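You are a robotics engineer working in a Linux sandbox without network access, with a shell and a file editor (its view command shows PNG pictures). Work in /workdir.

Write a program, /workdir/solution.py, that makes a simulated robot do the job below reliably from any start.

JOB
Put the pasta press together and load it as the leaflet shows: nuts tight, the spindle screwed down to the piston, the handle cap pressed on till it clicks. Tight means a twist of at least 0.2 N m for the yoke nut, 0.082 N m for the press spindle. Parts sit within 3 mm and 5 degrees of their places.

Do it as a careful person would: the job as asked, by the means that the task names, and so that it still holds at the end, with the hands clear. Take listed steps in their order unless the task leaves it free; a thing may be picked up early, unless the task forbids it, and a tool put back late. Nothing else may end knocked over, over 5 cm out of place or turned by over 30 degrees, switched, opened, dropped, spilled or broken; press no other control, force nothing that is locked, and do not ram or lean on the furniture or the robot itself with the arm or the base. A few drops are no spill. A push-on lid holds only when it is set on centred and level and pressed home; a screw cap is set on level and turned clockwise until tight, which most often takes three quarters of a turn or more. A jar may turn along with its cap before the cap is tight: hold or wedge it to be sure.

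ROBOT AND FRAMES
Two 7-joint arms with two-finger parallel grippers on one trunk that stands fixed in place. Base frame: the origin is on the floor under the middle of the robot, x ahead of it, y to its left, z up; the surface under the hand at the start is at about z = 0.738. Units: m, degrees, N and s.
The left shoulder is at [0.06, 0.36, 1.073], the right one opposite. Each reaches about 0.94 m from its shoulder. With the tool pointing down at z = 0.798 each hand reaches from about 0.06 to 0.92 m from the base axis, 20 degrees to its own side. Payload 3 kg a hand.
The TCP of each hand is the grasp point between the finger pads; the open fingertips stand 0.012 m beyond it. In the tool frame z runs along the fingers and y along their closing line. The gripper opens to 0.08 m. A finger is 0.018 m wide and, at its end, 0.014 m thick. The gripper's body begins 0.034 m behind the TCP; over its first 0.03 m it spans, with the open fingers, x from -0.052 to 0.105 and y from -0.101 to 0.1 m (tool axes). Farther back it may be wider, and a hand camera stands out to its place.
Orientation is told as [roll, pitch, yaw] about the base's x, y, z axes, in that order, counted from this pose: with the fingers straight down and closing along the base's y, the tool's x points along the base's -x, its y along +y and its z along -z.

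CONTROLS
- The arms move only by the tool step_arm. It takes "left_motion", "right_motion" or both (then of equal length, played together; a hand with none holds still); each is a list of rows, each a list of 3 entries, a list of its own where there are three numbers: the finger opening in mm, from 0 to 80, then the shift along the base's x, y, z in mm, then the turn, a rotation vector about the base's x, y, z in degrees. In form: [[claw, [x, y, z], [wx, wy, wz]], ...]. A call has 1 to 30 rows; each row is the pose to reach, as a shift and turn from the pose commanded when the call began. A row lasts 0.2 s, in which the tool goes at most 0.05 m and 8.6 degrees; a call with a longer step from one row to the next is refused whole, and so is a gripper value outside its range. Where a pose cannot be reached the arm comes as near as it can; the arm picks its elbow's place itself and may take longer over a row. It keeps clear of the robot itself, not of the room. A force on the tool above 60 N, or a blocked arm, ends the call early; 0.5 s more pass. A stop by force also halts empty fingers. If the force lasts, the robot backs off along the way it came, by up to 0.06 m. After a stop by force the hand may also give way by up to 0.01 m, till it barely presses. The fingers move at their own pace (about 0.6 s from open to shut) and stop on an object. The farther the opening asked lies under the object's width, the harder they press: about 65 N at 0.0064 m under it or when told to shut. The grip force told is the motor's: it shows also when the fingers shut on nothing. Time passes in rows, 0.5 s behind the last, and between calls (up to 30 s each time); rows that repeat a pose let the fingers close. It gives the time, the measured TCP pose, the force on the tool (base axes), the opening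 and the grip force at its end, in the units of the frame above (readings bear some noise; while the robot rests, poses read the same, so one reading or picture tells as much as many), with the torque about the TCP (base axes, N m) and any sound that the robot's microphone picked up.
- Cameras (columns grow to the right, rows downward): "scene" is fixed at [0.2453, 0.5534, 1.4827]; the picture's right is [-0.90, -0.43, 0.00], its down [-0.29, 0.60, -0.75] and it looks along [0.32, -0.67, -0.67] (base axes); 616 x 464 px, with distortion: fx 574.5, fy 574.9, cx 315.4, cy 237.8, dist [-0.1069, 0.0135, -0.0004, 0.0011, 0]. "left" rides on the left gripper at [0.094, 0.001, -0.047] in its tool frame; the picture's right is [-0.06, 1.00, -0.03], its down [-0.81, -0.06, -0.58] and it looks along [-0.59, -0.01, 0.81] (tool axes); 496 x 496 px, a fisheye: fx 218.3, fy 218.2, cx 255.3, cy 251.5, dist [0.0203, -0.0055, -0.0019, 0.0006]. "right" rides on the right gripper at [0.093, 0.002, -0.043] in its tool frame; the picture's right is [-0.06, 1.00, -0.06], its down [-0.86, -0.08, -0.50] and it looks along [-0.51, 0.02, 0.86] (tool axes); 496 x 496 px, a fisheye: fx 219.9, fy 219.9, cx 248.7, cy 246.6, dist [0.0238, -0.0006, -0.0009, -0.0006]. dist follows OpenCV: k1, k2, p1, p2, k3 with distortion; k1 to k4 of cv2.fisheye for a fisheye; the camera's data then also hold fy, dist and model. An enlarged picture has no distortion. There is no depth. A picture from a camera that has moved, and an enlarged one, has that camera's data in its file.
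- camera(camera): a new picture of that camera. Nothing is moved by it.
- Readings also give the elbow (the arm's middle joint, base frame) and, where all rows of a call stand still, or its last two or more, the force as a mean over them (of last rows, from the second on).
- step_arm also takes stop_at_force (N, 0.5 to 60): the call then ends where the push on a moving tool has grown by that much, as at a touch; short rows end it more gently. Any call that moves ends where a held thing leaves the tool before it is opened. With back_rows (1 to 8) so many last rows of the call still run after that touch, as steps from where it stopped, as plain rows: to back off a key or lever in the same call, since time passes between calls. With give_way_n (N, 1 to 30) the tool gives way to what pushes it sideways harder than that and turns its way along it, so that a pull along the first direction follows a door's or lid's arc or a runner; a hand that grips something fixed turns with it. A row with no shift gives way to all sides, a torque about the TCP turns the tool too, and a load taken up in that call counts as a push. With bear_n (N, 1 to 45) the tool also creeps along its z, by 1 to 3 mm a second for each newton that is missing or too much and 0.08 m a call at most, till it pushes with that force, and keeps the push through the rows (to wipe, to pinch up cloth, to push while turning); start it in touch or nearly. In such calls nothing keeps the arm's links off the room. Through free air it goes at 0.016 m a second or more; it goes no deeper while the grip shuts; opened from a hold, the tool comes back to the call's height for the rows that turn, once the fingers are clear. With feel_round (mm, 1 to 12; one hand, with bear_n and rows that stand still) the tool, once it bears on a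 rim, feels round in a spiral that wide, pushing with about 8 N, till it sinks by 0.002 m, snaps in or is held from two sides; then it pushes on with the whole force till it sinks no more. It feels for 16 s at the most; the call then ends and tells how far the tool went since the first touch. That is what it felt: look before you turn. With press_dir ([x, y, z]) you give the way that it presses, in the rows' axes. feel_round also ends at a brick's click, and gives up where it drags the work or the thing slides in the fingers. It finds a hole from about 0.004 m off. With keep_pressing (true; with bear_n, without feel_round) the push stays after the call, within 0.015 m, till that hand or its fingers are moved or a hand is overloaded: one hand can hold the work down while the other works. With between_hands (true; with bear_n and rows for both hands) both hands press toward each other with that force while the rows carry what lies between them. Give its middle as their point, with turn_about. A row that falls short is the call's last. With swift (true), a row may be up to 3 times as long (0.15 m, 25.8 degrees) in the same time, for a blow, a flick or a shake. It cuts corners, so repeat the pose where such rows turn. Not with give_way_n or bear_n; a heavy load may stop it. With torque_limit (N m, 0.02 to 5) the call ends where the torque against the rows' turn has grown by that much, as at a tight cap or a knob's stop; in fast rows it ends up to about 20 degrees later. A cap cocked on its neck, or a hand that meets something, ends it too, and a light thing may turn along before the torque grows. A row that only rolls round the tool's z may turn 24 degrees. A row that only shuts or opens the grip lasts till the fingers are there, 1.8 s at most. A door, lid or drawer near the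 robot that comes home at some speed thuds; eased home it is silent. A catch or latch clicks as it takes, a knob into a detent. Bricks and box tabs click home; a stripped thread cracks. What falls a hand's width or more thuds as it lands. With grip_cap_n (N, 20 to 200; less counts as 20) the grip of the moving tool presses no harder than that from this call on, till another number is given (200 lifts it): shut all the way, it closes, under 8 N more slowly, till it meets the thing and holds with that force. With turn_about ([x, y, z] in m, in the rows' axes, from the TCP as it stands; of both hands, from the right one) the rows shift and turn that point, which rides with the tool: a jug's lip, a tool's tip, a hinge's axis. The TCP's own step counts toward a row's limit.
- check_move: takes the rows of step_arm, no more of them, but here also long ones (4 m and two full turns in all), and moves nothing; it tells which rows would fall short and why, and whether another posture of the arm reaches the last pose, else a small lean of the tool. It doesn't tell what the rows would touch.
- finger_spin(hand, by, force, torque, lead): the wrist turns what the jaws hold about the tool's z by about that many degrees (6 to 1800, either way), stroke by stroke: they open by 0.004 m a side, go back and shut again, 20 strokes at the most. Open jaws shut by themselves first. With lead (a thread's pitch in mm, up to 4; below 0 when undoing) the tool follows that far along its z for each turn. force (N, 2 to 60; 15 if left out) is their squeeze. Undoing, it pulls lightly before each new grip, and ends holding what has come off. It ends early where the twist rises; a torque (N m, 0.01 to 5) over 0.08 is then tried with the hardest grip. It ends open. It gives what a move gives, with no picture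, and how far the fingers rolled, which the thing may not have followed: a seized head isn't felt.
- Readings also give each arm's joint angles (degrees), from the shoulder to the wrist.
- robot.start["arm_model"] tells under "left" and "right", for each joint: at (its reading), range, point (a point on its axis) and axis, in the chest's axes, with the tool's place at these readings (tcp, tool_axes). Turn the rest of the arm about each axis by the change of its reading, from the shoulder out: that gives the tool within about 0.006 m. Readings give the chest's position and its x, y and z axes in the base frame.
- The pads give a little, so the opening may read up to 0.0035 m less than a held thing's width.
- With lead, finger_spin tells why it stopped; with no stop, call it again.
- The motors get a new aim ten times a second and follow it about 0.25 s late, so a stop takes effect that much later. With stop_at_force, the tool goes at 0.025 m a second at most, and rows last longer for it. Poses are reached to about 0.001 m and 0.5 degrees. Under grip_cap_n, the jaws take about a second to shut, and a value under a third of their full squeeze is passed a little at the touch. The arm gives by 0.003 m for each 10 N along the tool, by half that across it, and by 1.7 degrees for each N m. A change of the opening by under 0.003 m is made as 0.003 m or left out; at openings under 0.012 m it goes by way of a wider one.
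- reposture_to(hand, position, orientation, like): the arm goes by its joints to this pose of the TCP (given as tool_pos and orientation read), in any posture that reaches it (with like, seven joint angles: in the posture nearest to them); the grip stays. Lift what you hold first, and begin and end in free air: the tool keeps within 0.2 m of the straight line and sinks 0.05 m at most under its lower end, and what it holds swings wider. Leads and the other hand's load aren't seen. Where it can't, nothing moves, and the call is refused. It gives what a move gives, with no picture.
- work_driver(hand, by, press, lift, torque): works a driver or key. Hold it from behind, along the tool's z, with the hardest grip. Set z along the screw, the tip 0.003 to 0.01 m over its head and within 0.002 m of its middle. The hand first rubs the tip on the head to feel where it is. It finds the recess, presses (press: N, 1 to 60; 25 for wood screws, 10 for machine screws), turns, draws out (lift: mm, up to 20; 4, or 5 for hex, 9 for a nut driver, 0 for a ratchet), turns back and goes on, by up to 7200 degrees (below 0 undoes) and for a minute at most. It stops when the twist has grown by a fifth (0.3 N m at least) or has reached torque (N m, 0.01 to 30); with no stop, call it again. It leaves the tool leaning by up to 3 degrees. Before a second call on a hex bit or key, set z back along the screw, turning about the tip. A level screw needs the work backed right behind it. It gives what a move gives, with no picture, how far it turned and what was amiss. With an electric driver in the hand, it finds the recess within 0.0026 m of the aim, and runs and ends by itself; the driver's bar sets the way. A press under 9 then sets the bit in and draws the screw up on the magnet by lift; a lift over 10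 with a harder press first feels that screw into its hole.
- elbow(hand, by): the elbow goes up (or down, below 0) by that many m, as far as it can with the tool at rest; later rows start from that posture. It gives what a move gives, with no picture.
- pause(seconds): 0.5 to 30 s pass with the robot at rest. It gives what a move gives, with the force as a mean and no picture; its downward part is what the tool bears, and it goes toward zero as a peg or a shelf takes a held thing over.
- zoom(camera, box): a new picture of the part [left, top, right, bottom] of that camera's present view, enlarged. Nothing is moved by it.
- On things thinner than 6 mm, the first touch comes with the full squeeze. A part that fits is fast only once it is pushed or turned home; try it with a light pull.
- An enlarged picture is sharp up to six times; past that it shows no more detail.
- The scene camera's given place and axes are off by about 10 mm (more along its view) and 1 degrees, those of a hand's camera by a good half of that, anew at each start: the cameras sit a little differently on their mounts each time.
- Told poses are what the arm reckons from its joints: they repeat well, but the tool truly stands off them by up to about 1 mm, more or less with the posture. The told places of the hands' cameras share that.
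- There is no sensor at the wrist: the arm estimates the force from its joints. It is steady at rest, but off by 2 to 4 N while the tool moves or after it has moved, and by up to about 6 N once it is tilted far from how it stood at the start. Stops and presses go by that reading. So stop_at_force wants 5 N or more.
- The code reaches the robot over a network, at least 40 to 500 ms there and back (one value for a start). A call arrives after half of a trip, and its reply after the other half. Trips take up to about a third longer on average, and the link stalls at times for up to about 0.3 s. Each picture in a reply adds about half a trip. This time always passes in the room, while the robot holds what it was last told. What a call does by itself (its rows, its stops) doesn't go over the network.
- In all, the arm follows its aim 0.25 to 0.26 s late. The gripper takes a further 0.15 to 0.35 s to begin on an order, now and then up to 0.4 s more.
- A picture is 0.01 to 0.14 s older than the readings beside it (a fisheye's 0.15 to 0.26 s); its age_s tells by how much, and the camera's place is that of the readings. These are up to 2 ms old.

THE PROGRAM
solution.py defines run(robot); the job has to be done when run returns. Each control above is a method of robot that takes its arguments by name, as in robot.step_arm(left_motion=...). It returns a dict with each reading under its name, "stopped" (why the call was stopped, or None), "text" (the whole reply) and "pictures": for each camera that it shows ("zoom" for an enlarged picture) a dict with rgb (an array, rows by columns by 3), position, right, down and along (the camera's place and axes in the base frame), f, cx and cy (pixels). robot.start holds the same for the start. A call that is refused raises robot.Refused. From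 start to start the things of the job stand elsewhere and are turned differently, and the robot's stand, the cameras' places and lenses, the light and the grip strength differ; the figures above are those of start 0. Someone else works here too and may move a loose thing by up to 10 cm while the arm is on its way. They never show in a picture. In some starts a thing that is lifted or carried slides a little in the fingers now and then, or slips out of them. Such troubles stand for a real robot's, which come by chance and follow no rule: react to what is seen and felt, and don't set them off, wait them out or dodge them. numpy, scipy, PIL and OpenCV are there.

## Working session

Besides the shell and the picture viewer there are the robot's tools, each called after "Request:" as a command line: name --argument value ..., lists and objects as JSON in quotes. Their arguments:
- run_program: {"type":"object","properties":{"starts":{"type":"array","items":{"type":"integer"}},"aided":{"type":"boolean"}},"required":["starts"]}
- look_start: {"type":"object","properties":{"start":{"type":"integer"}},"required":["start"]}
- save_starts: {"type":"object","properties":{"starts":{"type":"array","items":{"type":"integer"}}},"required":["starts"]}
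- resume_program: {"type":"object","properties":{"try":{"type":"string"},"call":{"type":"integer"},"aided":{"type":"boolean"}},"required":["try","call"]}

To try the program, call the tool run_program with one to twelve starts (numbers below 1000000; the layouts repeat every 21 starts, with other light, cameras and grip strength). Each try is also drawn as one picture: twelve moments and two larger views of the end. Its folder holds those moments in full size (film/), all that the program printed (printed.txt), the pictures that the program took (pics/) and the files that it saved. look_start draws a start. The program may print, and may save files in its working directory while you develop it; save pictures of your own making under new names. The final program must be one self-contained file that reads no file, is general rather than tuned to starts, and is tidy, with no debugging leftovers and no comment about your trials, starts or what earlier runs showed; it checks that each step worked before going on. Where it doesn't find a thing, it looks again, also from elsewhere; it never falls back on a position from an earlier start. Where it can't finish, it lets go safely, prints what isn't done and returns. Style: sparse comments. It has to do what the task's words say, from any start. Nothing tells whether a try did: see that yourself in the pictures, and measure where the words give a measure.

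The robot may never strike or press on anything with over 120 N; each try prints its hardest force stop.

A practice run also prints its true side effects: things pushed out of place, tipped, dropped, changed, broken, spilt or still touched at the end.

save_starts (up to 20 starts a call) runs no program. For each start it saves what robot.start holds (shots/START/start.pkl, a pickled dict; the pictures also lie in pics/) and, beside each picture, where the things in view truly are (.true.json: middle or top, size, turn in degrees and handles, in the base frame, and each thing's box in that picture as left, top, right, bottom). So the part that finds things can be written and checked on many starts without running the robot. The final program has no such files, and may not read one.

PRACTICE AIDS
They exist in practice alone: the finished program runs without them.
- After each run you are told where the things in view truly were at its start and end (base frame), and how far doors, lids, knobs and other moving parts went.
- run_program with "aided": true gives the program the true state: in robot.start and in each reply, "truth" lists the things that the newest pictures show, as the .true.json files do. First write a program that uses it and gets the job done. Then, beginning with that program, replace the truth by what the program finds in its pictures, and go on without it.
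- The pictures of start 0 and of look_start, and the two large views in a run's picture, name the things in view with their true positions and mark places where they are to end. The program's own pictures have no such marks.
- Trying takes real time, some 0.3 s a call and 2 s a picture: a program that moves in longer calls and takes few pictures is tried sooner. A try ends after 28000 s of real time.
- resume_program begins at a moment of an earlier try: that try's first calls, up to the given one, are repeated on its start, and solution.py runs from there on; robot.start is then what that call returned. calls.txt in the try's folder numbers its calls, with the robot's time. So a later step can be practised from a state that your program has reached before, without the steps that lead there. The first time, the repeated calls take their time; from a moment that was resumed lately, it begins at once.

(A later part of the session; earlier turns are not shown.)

Request:
run_program --starts '[0,2,8,10,13,20,22,24,32,33,38,39]'

```text
start 0: the program ran to its end; ended at 1218 s after 648 calls; force stops 0; side effects: none; picture: runs/042_start0/film.png
truly, at the start (base frame, m): bronze die middle [0.435, -0.278, 0.746], turned -30.0 degrees; press barrel middle [0.579, 0.185, 0.786], turned -174.0 degrees; roll of stiff dough middle [0.646, 0.06, 0.772], turned -68.0 degrees; press piston middle [0.572, 0.09, 0.756], turned 117.0 degrees; press pillar middle [0.779, -0.213, 0.813], turned 164.0 degrees; press pillar middle [0.744, -0.232, 0.813], turned -150.0 degrees; press yoke middle [0.559, -0.045, 0.75], turned 168.0 degrees; press handle middle [0.77, 0.089, 0.746], turned -94.0 degrees; yoke nut middle [0.618, -0.354, 0.746], turned -31.0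 degrees; yoke nut middle [0.504, -0.141, 0.746], turned 124.0 degrees; press spindle middle [0.667, -0.283, 0.809], turned -27.0 degrees; sauce pot lid middle [0.544, 0.328, 0.752], turned -34.0 degrees
truly, at the end (base frame, m): 
Not done: die, barrel, dough, piston, pillar, pillar, yoke, nut, nut, spindle, handle, cap; the yoke is not where it was.

start 2: the program ran to its end; ended at 2020 s after 933 calls; force stops 0; side effects: press spindle is still touched; picture: runs/042_start2/film.png
truly, at the start (base frame, m): bronze die middle [0.878, -0.137, 0.738], turned 134.0 degrees; press barrel middle [0.66, -0.003, 0.777], turned 46.0 degrees; roll of stiff dough middle [0.773, 0.293, 0.763], turned 61.0 degrees; press piston middle [0.556, 0.252, 0.748], turned -87.0 degrees; press pillar middle [0.753, -0.132, 0.804], turned -14.0 degrees; press pillar middle [0.774, -0.192, 0.804], turned -141.0 degrees; press yoke middle [0.819, 0.188, 0.742], turned 76.0 degrees; press handle middle [0.84, 0.043, 0.738], turned 132.0 degrees; yoke nut middle [0.588, -0.027, 0.738], turned -155.0 degrees; yoke nut middle [0.581, -0.114, 0.738], turned -30.0 degrees; press spindle middle [0.82, -0.21, 0.799], turned 153.0 degrees; handle cap middle [0.484, 0.084, 0.74], turned 174.0 degrees; sauce pot lid middle [0.61, 0.403, 0.744], turned -69.0 degrees
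truly, at the end (base frame, m): bronze die middle [0.745, 0.065, 0.808], turned -179.0 degrees; press barrel middle [0.745, 0.064, 0.853], turned -2.0 degrees; roll of stiff dough middle [0.745, 0.063, 0.848], turned 79.0 degrees; press piston middle [0.746, 0.064, 0.899], turned -67.0 degrees; press pillar middle [0.733, 0.12, 0.868], turned 60.0 degrees; press pillar middle [0.757, 0.009, 0.868], turned -74.0 degrees; press yoke middle [0.745, 0.065, 0.943], turned 102.0 degrees; press handle middle [0.838, -0.131, 0.738], turned 145.0 degrees; yoke nut middle [0.733, 0.12, 0.955], turned 77.0 degrees; yoke nut middle [0.757, 0.009, 0.955], turned -135.0 degrees; press spindle middle [0.745, 0.065, 1.003], turned -54.0 degrees; handle cap middle [0.484, 0.084, 0.74], turned 174.0 degrees; pasta press leaflet middle [1.018, 0.124, 0.869], turned -78.0 degrees; peg board middle [0.781, -0.169, 0.75], turned -47.0 degrees
Not done: spindle, handle, cap; the left arm was stopped on its way.
The hands are not clear; the left arm was stopped on its way.

start 8: the program ran to its end; ended at 2469 s after 1029 calls; force stops 0; side effects: none; picture: runs/042_start8/film.png
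truly, at the start (base frame, m): bronze die middle [0.599, -0.197, 0.748], turned -176.0 degrees; press barrel middle [0.701, 0.077, 0.787], turned -56.0 degrees; roll of stiff dough middle [0.541, 0.049, 0.773], turned 7.0 degrees; press piston middle [0.793, 0.007, 0.758], turned -126.0 degrees; press pillar middle [0.814, -0.235, 0.814], turned -120.0 degrees; press pillar middle [0.778, -0.294, 0.814], turned 60.0 degrees; press yoke middle [0.819, 0.254, 0.752], turned -53.0 degrees; press handle middle [0.826, -0.152, 0.748], turned -29.0 degrees; yoke nut middle [0.634, -0.276, 0.748], turned -16.0 degrees; yoke nut middle [0.619, -0.045, 0.748], turned -53.0 degrees; press spindle middle [0.778, -0.36, 0.809], turned 11.0 degrees; handle cap middle [0.597, -0.364, 0.749], turned 139.0 degrees; hard cheese cube middle [0.625, 0.249, 0.761], turned -129.0 degrees; hard cheese cube middle [0.654, 0.292, 0.761], turned -119.0 degrees; hard cheese cube middle [0.597, 0.206, 0.761], turned -121.0 degrees; sauce pot middle [0.528, 0.322, 0.76], turned -79.0 degrees
truly, at the end (base frame, m): bronze die middle [0.728, -0.111, 0.818], turned 153.0 degrees; press barrel middle [0.728, -0.111, 0.863], turned -51.0 degrees; roll of stiff dough middle [0.727, -0.112, 0.858], turned -8.0 degrees; press piston middle [0.727, -0.111, 0.909], turned -126.0 degrees; press pillar middle [0.719, -0.055, 0.878], turned -151.0 degrees; press pillar middle [0.738, -0.167, 0.878], turned 64.0 degrees; press yoke middle [0.729, -0.111, 0.953], turned -81.0 degrees; press handle middle [0.729, -0.111, 1.028], turned -38.0 degrees; yoke nut middle [0.738, -0.167, 0.965], turned 65.0 degrees; yoke nut middle [0.719, -0.055, 0.965], turned 89.0 degrees; press spindle middle [0.729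, -0.111, 0.986], turned -129.0 degrees; handle cap middle [0.729, -0.111, 1.045], turned 178.0 degrees
The pasta press is put together and loaded.

start 10: the program ran to its end; ended at 1967 s after 853 calls; force stops 0; side effects: none; picture: runs/042_start10/film.png
truly, at the start (base frame, m): bronze die middle [0.57, 0.17, 0.751], turned -105.0 degrees; press barrel middle [0.485, 0.045, 0.79], turned -133.0 degrees; roll of stiff dough middle [0.69, 0.122, 0.776], turned -60.0 degrees; press piston middle [0.674, 0.215, 0.761], turned -59.0 degrees; press pillar middle [0.696, -0.25, 0.817], turned -47.0 degrees; press pillar middle [0.736, -0.32, 0.817], turned -103.0 degrees; press yoke middle [0.804, 0.167, 0.755], turned -105.0 degrees; press handle middle [0.742, -0.084, 0.751], turned -104.0 degrees; yoke nut middle [0.782, -0.41, 0.751], turned -146.0 degrees; yoke nut middle [0.619, -0.094, 0.751], turned 1.0 degrees; press spindle middle [0.719, -0.375, 0.813], turned -168.0 degrees; handle cap middle [0.529, -0.207, 0.753], turned -72.0 degrees; sauce pot middle [0.605, 0.414, 0.763], turned -52.0 degrees; sauce pot lid middle [0.622, 0.315, 0.757], turned -53.0 degrees; hard cheese cube middle [0.744, 0.37, 0.763], turned -56.0 degrees; hard cheese cube middle [0.768, 0.33, 0.763], turned -66.0 degrees
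truly, at the end (base frame, m): bronze die middle [0.681, -0.065, 0.821], turned 74.0 degrees; press barrel middle [0.681, -0.065, 0.867], turned -113.0 degrees; roll of stiff dough middle [0.681, -0.063, 0.861], turned -47.0 degrees; press piston middle [0.681, -0.065, 0.913], turned -119.0 degrees; press pillar middle [0.671, -0.121, 0.881], turned 2.0 degrees; press pillar middle [0.691, -0.009, 0.881], turned -113.0 degrees; press yoke middle [0.681, -0.064, 0.956], turned 80.0 degrees; press handle middle [0.681, -0.065, 1.031], turned 64.0 degrees; yoke nut middle [0.671, -0.121, 0.969], turned 52.0 degrees; yoke nut middle [0.69, -0.009, 0.969], turned -3.0 degrees; press spindle middle [0.681, -0.064, 0.989], turned -118.0 degrees; handle cap middle [0.681, -0.064, 1.049], turned -67.0 degrees
The pasta press is put together and loaded.

start 13: the program ran to its end; ended at 2730 s after 1482 calls; force stops 0; side effects: press nut1 on the floor; picture: runs/042_start13/film.png
truly, at the start (base frame, m): bronze die middle [0.687, 0.236, 0.754], turned -37.0 degrees; press barrel middle [0.851, 0.462, 0.794], turned 26.0 degrees; roll of stiff dough middle [0.846, 0.273, 0.78], turned 102.0 degrees; press piston middle [0.764, 0.026, 0.765], turned 47.0 degrees; press pillar middle [0.812, -0.029, 0.82], turned 80.0 degrees; press pillar middle [0.811, -0.115, 0.82], turned -138.0 degrees; press yoke middle [0.635, 0.354, 0.759], turned -135.0 degrees; press handle middle [0.555, -0.051, 0.754], turned -67.0 degrees; yoke nut middle [0.633, 0.155, 0.754], turned 39.0 degrees; yoke nut middle [0.829, 0.16, 0.754], turned 152.0 degrees; press spindle middle [0.823, -0.153, 0.816], turned 177.0 degrees; handle cap middle [0.557, 0.232,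 0.756], turned 116.0 degrees
truly, at the end (base frame, m): bronze die middle [0.75, 0.184, 0.824], turned 17.0 degrees; press barrel middle [0.751, 0.183, 0.869], turned -46.0 degrees; roll of stiff dough middle [0.75, 0.182, 0.865], turned 94.0 degrees; press piston middle [0.751, 0.183, 0.916], turned 21.0 degrees; press pillar middle [0.762, 0.239, 0.885], turned 69.0 degrees; press pillar middle [0.738, 0.129, 0.885], turned -146.0 degrees; press yoke middle [0.75, 0.184, 0.959], turned -102.0 degrees; press handle middle [0.554, -0.052, 0.754], turned -67.0 degrees; yoke nut middle [0.738, 0.128, 0.971], turned 109.0 degrees; press spindle middle [0.823, -0.153, 0.816], turned 177.0 degrees; handle cap middle [0.557, 0.232, 0.756], turned 116.0 degrees
Not done: nut, spindle, handle, cap; the nut is nowhere to be seen.

start 20: the program ran to its end; ended at 2059 s after 854 calls; force stops 0; side effects: none; picture: runs/042_start20/film.png
truly, at the start (base frame, m): bronze die middle [0.559, -0.355, 0.742], turned 4.0 degrees; press barrel middle [0.803, -0.183, 0.781], turned -100.0 degrees; roll of stiff dough middle [0.822, -0.092, 0.767], turned -104.0 degrees; press piston middle [0.59, -0.047, 0.753], turned 139.0 degrees; press pillar middle [0.793, -0.259, 0.807], turned 146.0 degrees; press pillar middle [0.785, -0.299, 0.807], turned -103.0 degrees; press yoke middle [0.466, -0.337, 0.747], turned 83.0 degrees; press handle middle [0.862, 0.047, 0.742], turned 68.0 degrees; yoke nut middle [0.517, -0.171, 0.742], turned 26.0 degrees; yoke nut middle [0.644, -0.405, 0.742], turned -65.0 degrees; press spindle middle [0.765, -0.378, 0.803], turned -16.0 degrees; handle cap middle [0.731, -0.018, 0.744], turned -139.0 degrees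; sauce pot lid middle [0.678, 0.14, 0.749], turned -136.0 degrees; hard cheese cube middle [0.817, 0.142, 0.755], turned -91.0 degrees
truly, at the end (base frame, m): bronze die middle [0.735, -0.175, 0.811], turned -69.0 degrees; press barrel middle [0.735, -0.175, 0.856], turned 121.0 degrees; roll of stiff dough middle [0.736, -0.176, 0.851], turned -64.0 degrees; press piston middle [0.735, -0.175, 0.901], turned -150.0 degrees; press pillar middle [0.744, -0.121, 0.871], turned 95.0 degrees; press pillar middle [0.726, -0.23, 0.871], turned -152.0 degrees; press yoke middle [0.736, -0.175, 0.944], turned 81.0 degrees; press handle middle [0.735, -0.175, 1.018], turned -127.0 degrees; yoke nut middle [0.745, -0.12, 0.956], turned -61.0 degrees; yoke nut middle [0.726, -0.23, 0.956], turned 167.0 degrees; press spindle middle [0.736, -0.175, 0.977], turned 51.0 degrees; handle cap middle [0.736, -0.175, 1.035], turned -29.0 degrees
The pasta press is put together and loaded.

start 22: the program ran to its end; ended at 2903 s after 1678 calls; force stops 0; side effects: none; picture: runs/042_start22/film.png
truly, at the start (base frame, m): bronze die middle [0.5, -0.269, 0.746], turned -131.0 degrees; press barrel middle [0.912, 0.114, 0.786], turned -143.0 degrees; roll of stiff dough middle [0.674, 0.139, 0.772], turned -152.0 degrees; press piston middle [0.754, 0.023, 0.756], turned 110.0 degrees; press pillar middle [0.737, -0.249, 0.813], turned 84.0 degrees; press pillar middle [0.75, -0.286, 0.813], turned -13.0 degrees; press yoke middle [0.505, -0.129, 0.751], turned -50.0 degrees; press handle middle [0.599, -0.357, 0.746], turned 67.0 degrees; yoke nut middle [0.557, 0.108, 0.746], turned -110.0 degrees; yoke nut middle [0.605, -0.463, 0.746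], turned -139.0 degrees; press spindle middle [0.711, -0.332, 0.809], turned -160.0 degrees; handle cap middle [0.521, -0.324, 0.748], turned -177.0 degrees
truly, at the end (base frame, m): bronze die middle [0.68, -0.119, 0.817], turned 140.0 degrees; press barrel middle [0.68, -0.119, 0.864], turned -152.0 degrees; roll of stiff dough middle [0.68, -0.121, 0.859], turned -139.0 degrees; press piston middle [0.68, -0.119, 0.911], turned 111.0 degrees; press pillar middle [0.671, -0.176, 0.879], turned 39.0 degrees; press pillar middle [0.689, -0.062, 0.879], turned -21.0 degrees; press yoke middle [0.68, -0.119, 0.955], turned -99.0 degrees; press handle middle [0.63, -0.264, 0.751], turned 47.0 degrees; yoke nut middle [0.671, -0.176, 0.968], turned 124.0 degrees; yoke nut middle [0.689, -0.062, 0.968], turned -148.0 degrees; press spindle middle [0.68, -0.119, 0.989], turned 62.0 degrees; handle cap middle [0.521, -0.324, 0.748], turned -177.0 degrees
Not done: handle, cap; the handle is nowhere to be seen.

start 24: the program ran to its end; ended at 2082 s after 790 calls; force stops 0; side effects: none; picture: runs/042_start24/film.png
truly, at the start (base frame, m): bronze die middle [0.619, -0.183, 0.75], turned 23.0 degrees; press barrel middle [0.662, 0.218, 0.792], turned 67.0 degrees; roll of stiff dough middle [0.807, -0.024, 0.777], turned 76.0 degrees; press piston middle [0.422, 0.108, 0.761], turned -6.0 degrees; press pillar middle [0.726, -0.273, 0.82], turned -32.0 degrees; press pillar middle [0.707, -0.321, 0.82], turned -138.0 degrees; press yoke middle [0.785, 0.151, 0.755], turned 114.0 degrees; press handle middle [0.686, -0.037, 0.75], turned -24.0 degrees; yoke nut middle [0.761, -0.17, 0.75], turned 99.0 degrees; yoke nut middle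 [0.514, 0.05, 0.75], turned 83.0 degrees; press spindle middle [0.712, -0.366, 0.816], turned -167.0 degrees; handle cap middle [0.531, -0.114, 0.752], turned 140.0 degrees; sauce pot lid middle [0.633, 0.34, 0.756], turned -54.0 degrees; hard cheese cube middle [0.742, 0.313, 0.762], turned -98.0 degrees; hard cheese cube middle [0.75, 0.36, 0.762], turned -106.0 degrees; cheese board middle [0.75, 0.36, 0.748], turned -100.0 degrees
truly, at the end (base frame, m): bronze die middle [0.684, -0.02, 0.824], turned -87.0 degrees; press barrel middle [0.684, -0.02, 0.873], turned 67.0 degrees; roll of stiff dough middle [0.685, -0.022, 0.867], turned 68.0 degrees; press piston middle [0.684, -0.02, 0.921], turned -102.0 degrees; press pillar middle [0.674, -0.08, 0.888], turned -28.0 degrees; press pillar middle [0.695, 0.038, 0.888], turned -154.0 degrees; press yoke middle [0.685, -0.021, 0.967], turned 80.0 degrees; press handle middle [0.685, -0.021, 1.046], turned -139.0 degrees; yoke nut middle [0.695, 0.038, 0.98], turned 34.0 degrees; yoke nut middle [0.673, -0.079, 0.98], turned 92.0 degrees; press spindle middle [0.685, -0.021, 1.002], turned 130.0 degrees; handle cap middle [0.685, -0.021, 1.064], turned 159.0 degrees
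The pasta press is put together and loaded.

start 32: the program ran to its end; ended at 1827 s after 652 calls; force stops 0; side effects: none; picture: runs/042_start32/film.png
truly, at the start (base frame, m): bronze die middle [0.786, 0.241, 0.742], turned -76.0 degrees; press barrel middle [0.802, 0.521, 0.782], turned 15.0 degrees; roll of stiff dough middle [0.621, 0.425, 0.768], turned -125.0 degrees; press piston middle [0.726, 0.442, 0.752], turned -28.0 degrees; press pillar middle [0.827, 0.115, 0.809], turned 138.0 degrees; press pillar middle [0.784, 0.071, 0.809], turned -33.0 degrees; press yoke middle [0.598, 0.15, 0.746], turned -84.0 degrees; press handle middle [0.48, 0.446, 0.742], turned 152.0 degrees; yoke nut middle [0.628, 0.272, 0.742], turned 58.0 degrees; yoke nut middle [0.565, 0.316, 0.742], turned 90.0 degrees; press spindle middle [0.749, 0.032, 0.805], turned 103.0 degrees; handle cap middle [0.473, 0.118, 0.743], turned 64.0 degrees
truly, at the end (base frame, m): press barrel middle [0.704, 0.301, 0.859], turned 2.0 degrees; roll of stiff dough middle [0.705, 0.302, 0.854], turned -154.0 degrees; press piston middle [0.705, 0.301, 0.906], turned 55.0 degrees; press pillar middle [0.702, 0.359, 0.874], turned 117.0 degrees; press pillar middle [0.707, 0.243, 0.874], turned 9.0 degrees; press yoke middle [0.705, 0.301, 0.951], turned -87.0 degrees; press handle middle [0.704, 0.301, 1.027], turned 48.0 degrees; yoke nut middle [0.701, 0.359, 0.963], turned 112.0 degrees; yoke nut middle [0.707, 0.243, 0.963], turned 9.0 degrees; press spindle middle [0.705, 0.301, 0.984], turned 46.0 degrees; handle cap middle [0.705, 0.301, 1.044], turned 62.0 degrees
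The pasta press is put together and loaded.

start 33: the program ran to its end; ended at 2109 s after 819 calls; force stops 0; side effects: none; picture: runs/042_start33/film.png
truly, at the start (base frame, m): bronze die middle [0.539, -0.097, 0.745], turned -106.0 degrees; press barrel middle [0.821, 0.301, 0.784], turned 100.0 degrees; roll of stiff dough middle [0.632, 0.141, 0.77], turned -98.0 degrees; press piston middle [0.597, 0.372, 0.755], turned 117.0 degrees; press pillar middle [0.887, 0.068, 0.811], turned 36.0 degrees; press pillar middle [0.87, 0.008, 0.811], turned 36.0 degrees; press yoke middle [0.595, 0.003, 0.75], turned -104.0 degrees; press handle middle [0.798, 0.517, 0.745], turned -3.0 degrees; yoke nut middle [0.478, 0.326, 0.745], turned 121.0 degrees; yoke nut middle [0.596, 0.234, 0.745], turned -56.0 degrees; press spindle middle [0.878, -0.045, 0.806], turned 90.0 degrees; handle cap middle [0.67, 0.203, 0.747], turned -167.0 degrees; sauce pot lid middle [0.527, 0.518, 0.751], turned -61.0 degrees; hard cheese cube middle [0.652, 0.536, 0.757], turned -86.0 degrees
truly, at the end (base frame, m): bronze die middle [0.734, 0.198, 0.815], turned -9.0 degrees; press barrel middle [0.734, 0.199, 0.86], turned 73.0 degrees; roll of stiff dough middle [0.734, 0.199, 0.855], turned -131.0 degrees; press piston middle [0.734, 0.199, 0.906], turned -179.0 degrees; press pillar middle [0.721, 0.254, 0.875], turned 129.0 degrees; press pillar middle [0.746, 0.144, 0.875], turned 3.0 degrees; press yoke middle [0.734, 0.199, 0.949], turned -77.0 degrees; press handle middle [0.734, 0.198, 1.023], turned -63.0 degrees; yoke nut middle [0.721, 0.254, 0.961], turned 113.0 degrees; yoke nut middle [0.746, 0.144, 0.961], turned -77.0 degrees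; press spindle middle [0.734, 0.199, 0.982], turned 117.0 degrees; handle cap middle [0.734, 0.199, 1.041], turned 116.0 degrees
The pasta press is put together and loaded.

start 38: the program ran to its end; ended at 2306 s after 1061 calls; force stops 0; side effects: none; picture: runs/042_start38/film.png
truly, at the start (base frame, m): bronze die middle [0.485, -0.314, 0.753], turned -31.0 degrees; press barrel middle [0.837, -0.069, 0.795], turned 9.0 degrees; roll of stiff dough middle [0.524, 0.094, 0.78], turned 26.0 degrees; press piston middle [0.545, 0.241, 0.764], turned 76.0 degrees; press pillar middle [0.712, -0.184, 0.822], turned -1.0 degrees; press pillar middle [0.697, -0.227, 0.822], turned -90.0 degrees; press yoke middle [0.774, 0.175, 0.758], turned -151.0 degrees; press handle middle [0.521, -0.184, 0.753], turned -71.0 degrees; yoke nut middle [0.598, 0.119, 0.753], turned -167.0 degrees; yoke nut middle [0.861, -0.287, 0.753], turned 101.0 degrees; press spindle middle [0.708, -0.294, 0.818], turned -83.0 degrees; handle cap middle [0.522, 0.027, 0.755], turned 142.0 degrees; hard cheese cube middle [0.732, 0.29, 0.765], turned -95.0 degrees; hard cheese cube middle [0.739, 0.343, 0.765], turned -103.0 degrees; sauce pot lid middle [0.633, 0.345, 0.759], turned -108.0 degrees; cheese board middle [0.739, 0.343, 0.75], turned -97.0 degrees
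truly, at the end (base frame, m): bronze die middle [0.717, -0.018, 0.826], turned 136.0 degrees; press barrel middle [0.717, -0.019, 0.875], turned 28.0 degrees; roll of stiff dough middle [0.717, -0.02, 0.869], turned -24.0 degrees; press piston middle [0.718, -0.019, 0.922], turned 92.0 degrees; press pillar middle [0.711, -0.077, 0.889], turned -4.0 degrees; press pillar middle [0.723, 0.041, 0.889], turned -110.0 degrees; press yoke middle [0.718, -0.019, 0.967], turned 84.0 degrees; press handle middle [0.642, -0.117, 0.76], turned -26.0 degrees; yoke nut middle [0.711, -0.077, 0.98], turned -149.0 degrees; yoke nut middle [0.723, 0.041, 0.98], turned -80.0 degrees; press spindle middle [0.718, -0.019, 1.002], turned 2.0 degrees; handle cap middle [0.522, 0.027, 0.755], turned 142.0 degrees
Not done: handle, cap; the handle is not where it was.

start 39: the program ran to its end; ended at 1837 s after 752 calls; force stops 0; side effects: none; picture: runs/042_start39/film.png
truly, at the start (base frame, m): bronze die middle [0.66, -0.153, 0.755], turned 122.0 degrees; press barrel middle [0.57, 0.363, 0.795], turned 71.0 degrees; roll of stiff dough middle [0.835, 0.166, 0.781], turned 159.0 degrees; press piston middle [0.687, 0.117, 0.766], turned -158.0 degrees; press pillar middle [0.833, -0.011, 0.822], turned -148.0 degrees; press pillar middle [0.841, -0.071, 0.822], turned -152.0 degrees; press yoke middle [0.562, 0.046, 0.76], turned -69.0 degrees; press handle middle [0.81, 0.339, 0.755], turned -79.0 degrees; yoke nut middle [0.614, 0.264, 0.755], turned 62.0 degrees; yoke nut middle [0.673, -0.008, 0.755], turned 41.0 degrees; press spindle middle [0.869, -0.112, 0.817], turned -92.0 degrees; handle cap middle [0.75, -0.204, 0.757], turned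 146.0 degrees
truly, at the end (base frame, m): bronze die middle [0.781, 0.145, 0.825], turned -140.0 degrees; press barrel middle [0.781, 0.145, 0.871], turned 80.0 degrees; roll of stiff dough middle [0.78, 0.145, 0.866], turned 170.0 degrees; press piston middle [0.781, 0.144, 0.918], turned 116.0 degrees; press pillar middle [0.767, 0.201, 0.886], turned -154.0 degrees; press pillar middle [0.794, 0.09, 0.886], turned -89.0 degrees; press yoke middle [0.781, 0.146, 0.961], turned -76.0 degrees; press handle middle [0.781, 0.146, 1.036], turned -60.0 degrees; yoke nut middle [0.794, 0.09, 0.974], turned -46.0 degrees; yoke nut middle [0.767, 0.201, 0.974], turned -114.0 degrees; press spindle middle [0.781, 0.146, 0.994], turned -62.0 degrees; handle cap middle [0.781, 0.146, 1.054], turned -101.0 degrees
The pasta press is put together and loaded.
```

```bash
cd /workdir; tmp/sm 042 700
```

```text
0: SLIP(pillar#110 r17 z971.3) | thud#110 | !#110 a part slipped out of fingers | found(cap -108,6) | !#306 pillar missed | found(handle 34,47) | slid(pillar#388 -3,2,-1d s0.57) | SLIP(yoke#448 r4 z802.4) | !#448 a part slipped out of fingers | found(yoke 31,1) | !#507 yoke missed | found(yoke 0,-0) | slid(yoke#586 5,2,1d s0.6) | slid(yoke#616 -3,-0,-1d s0.36) | !#622 yoke could not be set down | !#637 yoke missed
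2: SLIP(pillar#109 r7 z886.9) | !#109 a part slipped out of fingers | found(pillar 0,-1) | slid(pillar#375 -14,3,-7d s0.46) | !#375 pillar has turned in fingers | slid(pillar#383 4,-1,1d s0.58) | slid(pillar#475 -13,3,-7d s0.47) | !#475 pillar has turned in fingers | slid(pillar#525 -3,1,-0d s0.61) | slid(die#559 -3,0,-5d s0.61) | diex2 | nutx4 | spindlex3 | !#927 left hand is caught | !#928 left arm was stopped on its way | !#929 left arm was stopped on its way | !#930 left arm was stopped on its way | !#931 left arm was stopped on its way | !#932 left arm was stopped on its way
8: !#310 handle missed | found(handle -7,19) | !#600 yoke missed | !#783 nut missed | found(nut 55,76)
10: SLIP(nut#580 r2 z808.6) | !#580 a part slipped out of fingers | found(nut 1,-1) | SLIP(handle#728 r6 z958.4) | !#728 a part slipped out of fingers | found(handle 18,55)
13: SLIP(die#285 r5 z787.4) | !#285 a part slipped out of fingers | found(die -0,-0) | SLIP(yoke#541 r7 z793.) | !#541 a part slipped out of fingers | found(yoke -3,3) | SLIP(nut#698 r7 z1025.7) | thud#698 | !#698 a part slipped out of fingers | thud#699 | !#858 nut lost | !#1000 nut lost | !#1164 nut lost | !#1328 nut lost | !#1472 nut lost
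20: slid(pillar#228 -3,2,-1d s0.48) | !#241 handle missed | found(handle -0,6)
22: slid(nut#337 2,7,1d s0.55) | nutx10 | !#395 nut does not go into its place | SLIP(handle#554 r4 z1093.6) | thud#554 | !#554 a part slipped out of fingers | !#762 handle lost | !#994 handle lost | !#1203 handle lost | !#1411 handle lost | !#1665 handle lost
24: 
32: 
33: SLIP(piston#284 r5 z937.2) | thud#284 | !#284 a part slipped out of fingers | found(piston -14,-5) | SLIP(piston#342 r9 z1031.4) | thud#342 | !#342 a part slipped out of fingers | found(piston 1,1) | slid(piston#406 -0,5,0d s0.56) | SLIP(handle#696 r4 z921.9) | thud#696 | !#696 a part slipped out of fingers | found(handle 0,-2)
38: SLIP(nut#371 r4 z1034.2) | thud#371 | !#371 a part slipped out of fingers | found(nut -129,202) | SLIP(nut#486 r9 z1041.5) | thud#486 | !#486 a part slipped out of fingers | SLIP(handle#720 r4 z887.8) | !#720 a part slipped out of fingers | found(handle 2,-0) | SLIP(handle#777 r11 z1109.2) | thud#777 | !#777 a part slipped out of fingers | found(handle 77,31) | !#837 handle missed | !#908 handle missed | !#979 handle missed | !#1051 handle missed
39: slid(dough#330 -3,-6,-0d s0.29)
```

```bash
cd /workdir && ls && wc -l src/*.py
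```

```text
__pycache__
old
pics
runs
shots
solution.py
src
start0
tmp
   216 src/a_base.py
   240 src/b_arm.py
   280 src/c_shapes.py
   244 src/d_find.py
   168 src/e_body.py
   365 src/f_plan.py
   377 src/g_work.py
   437 src/h_job.py
  2327 total
```

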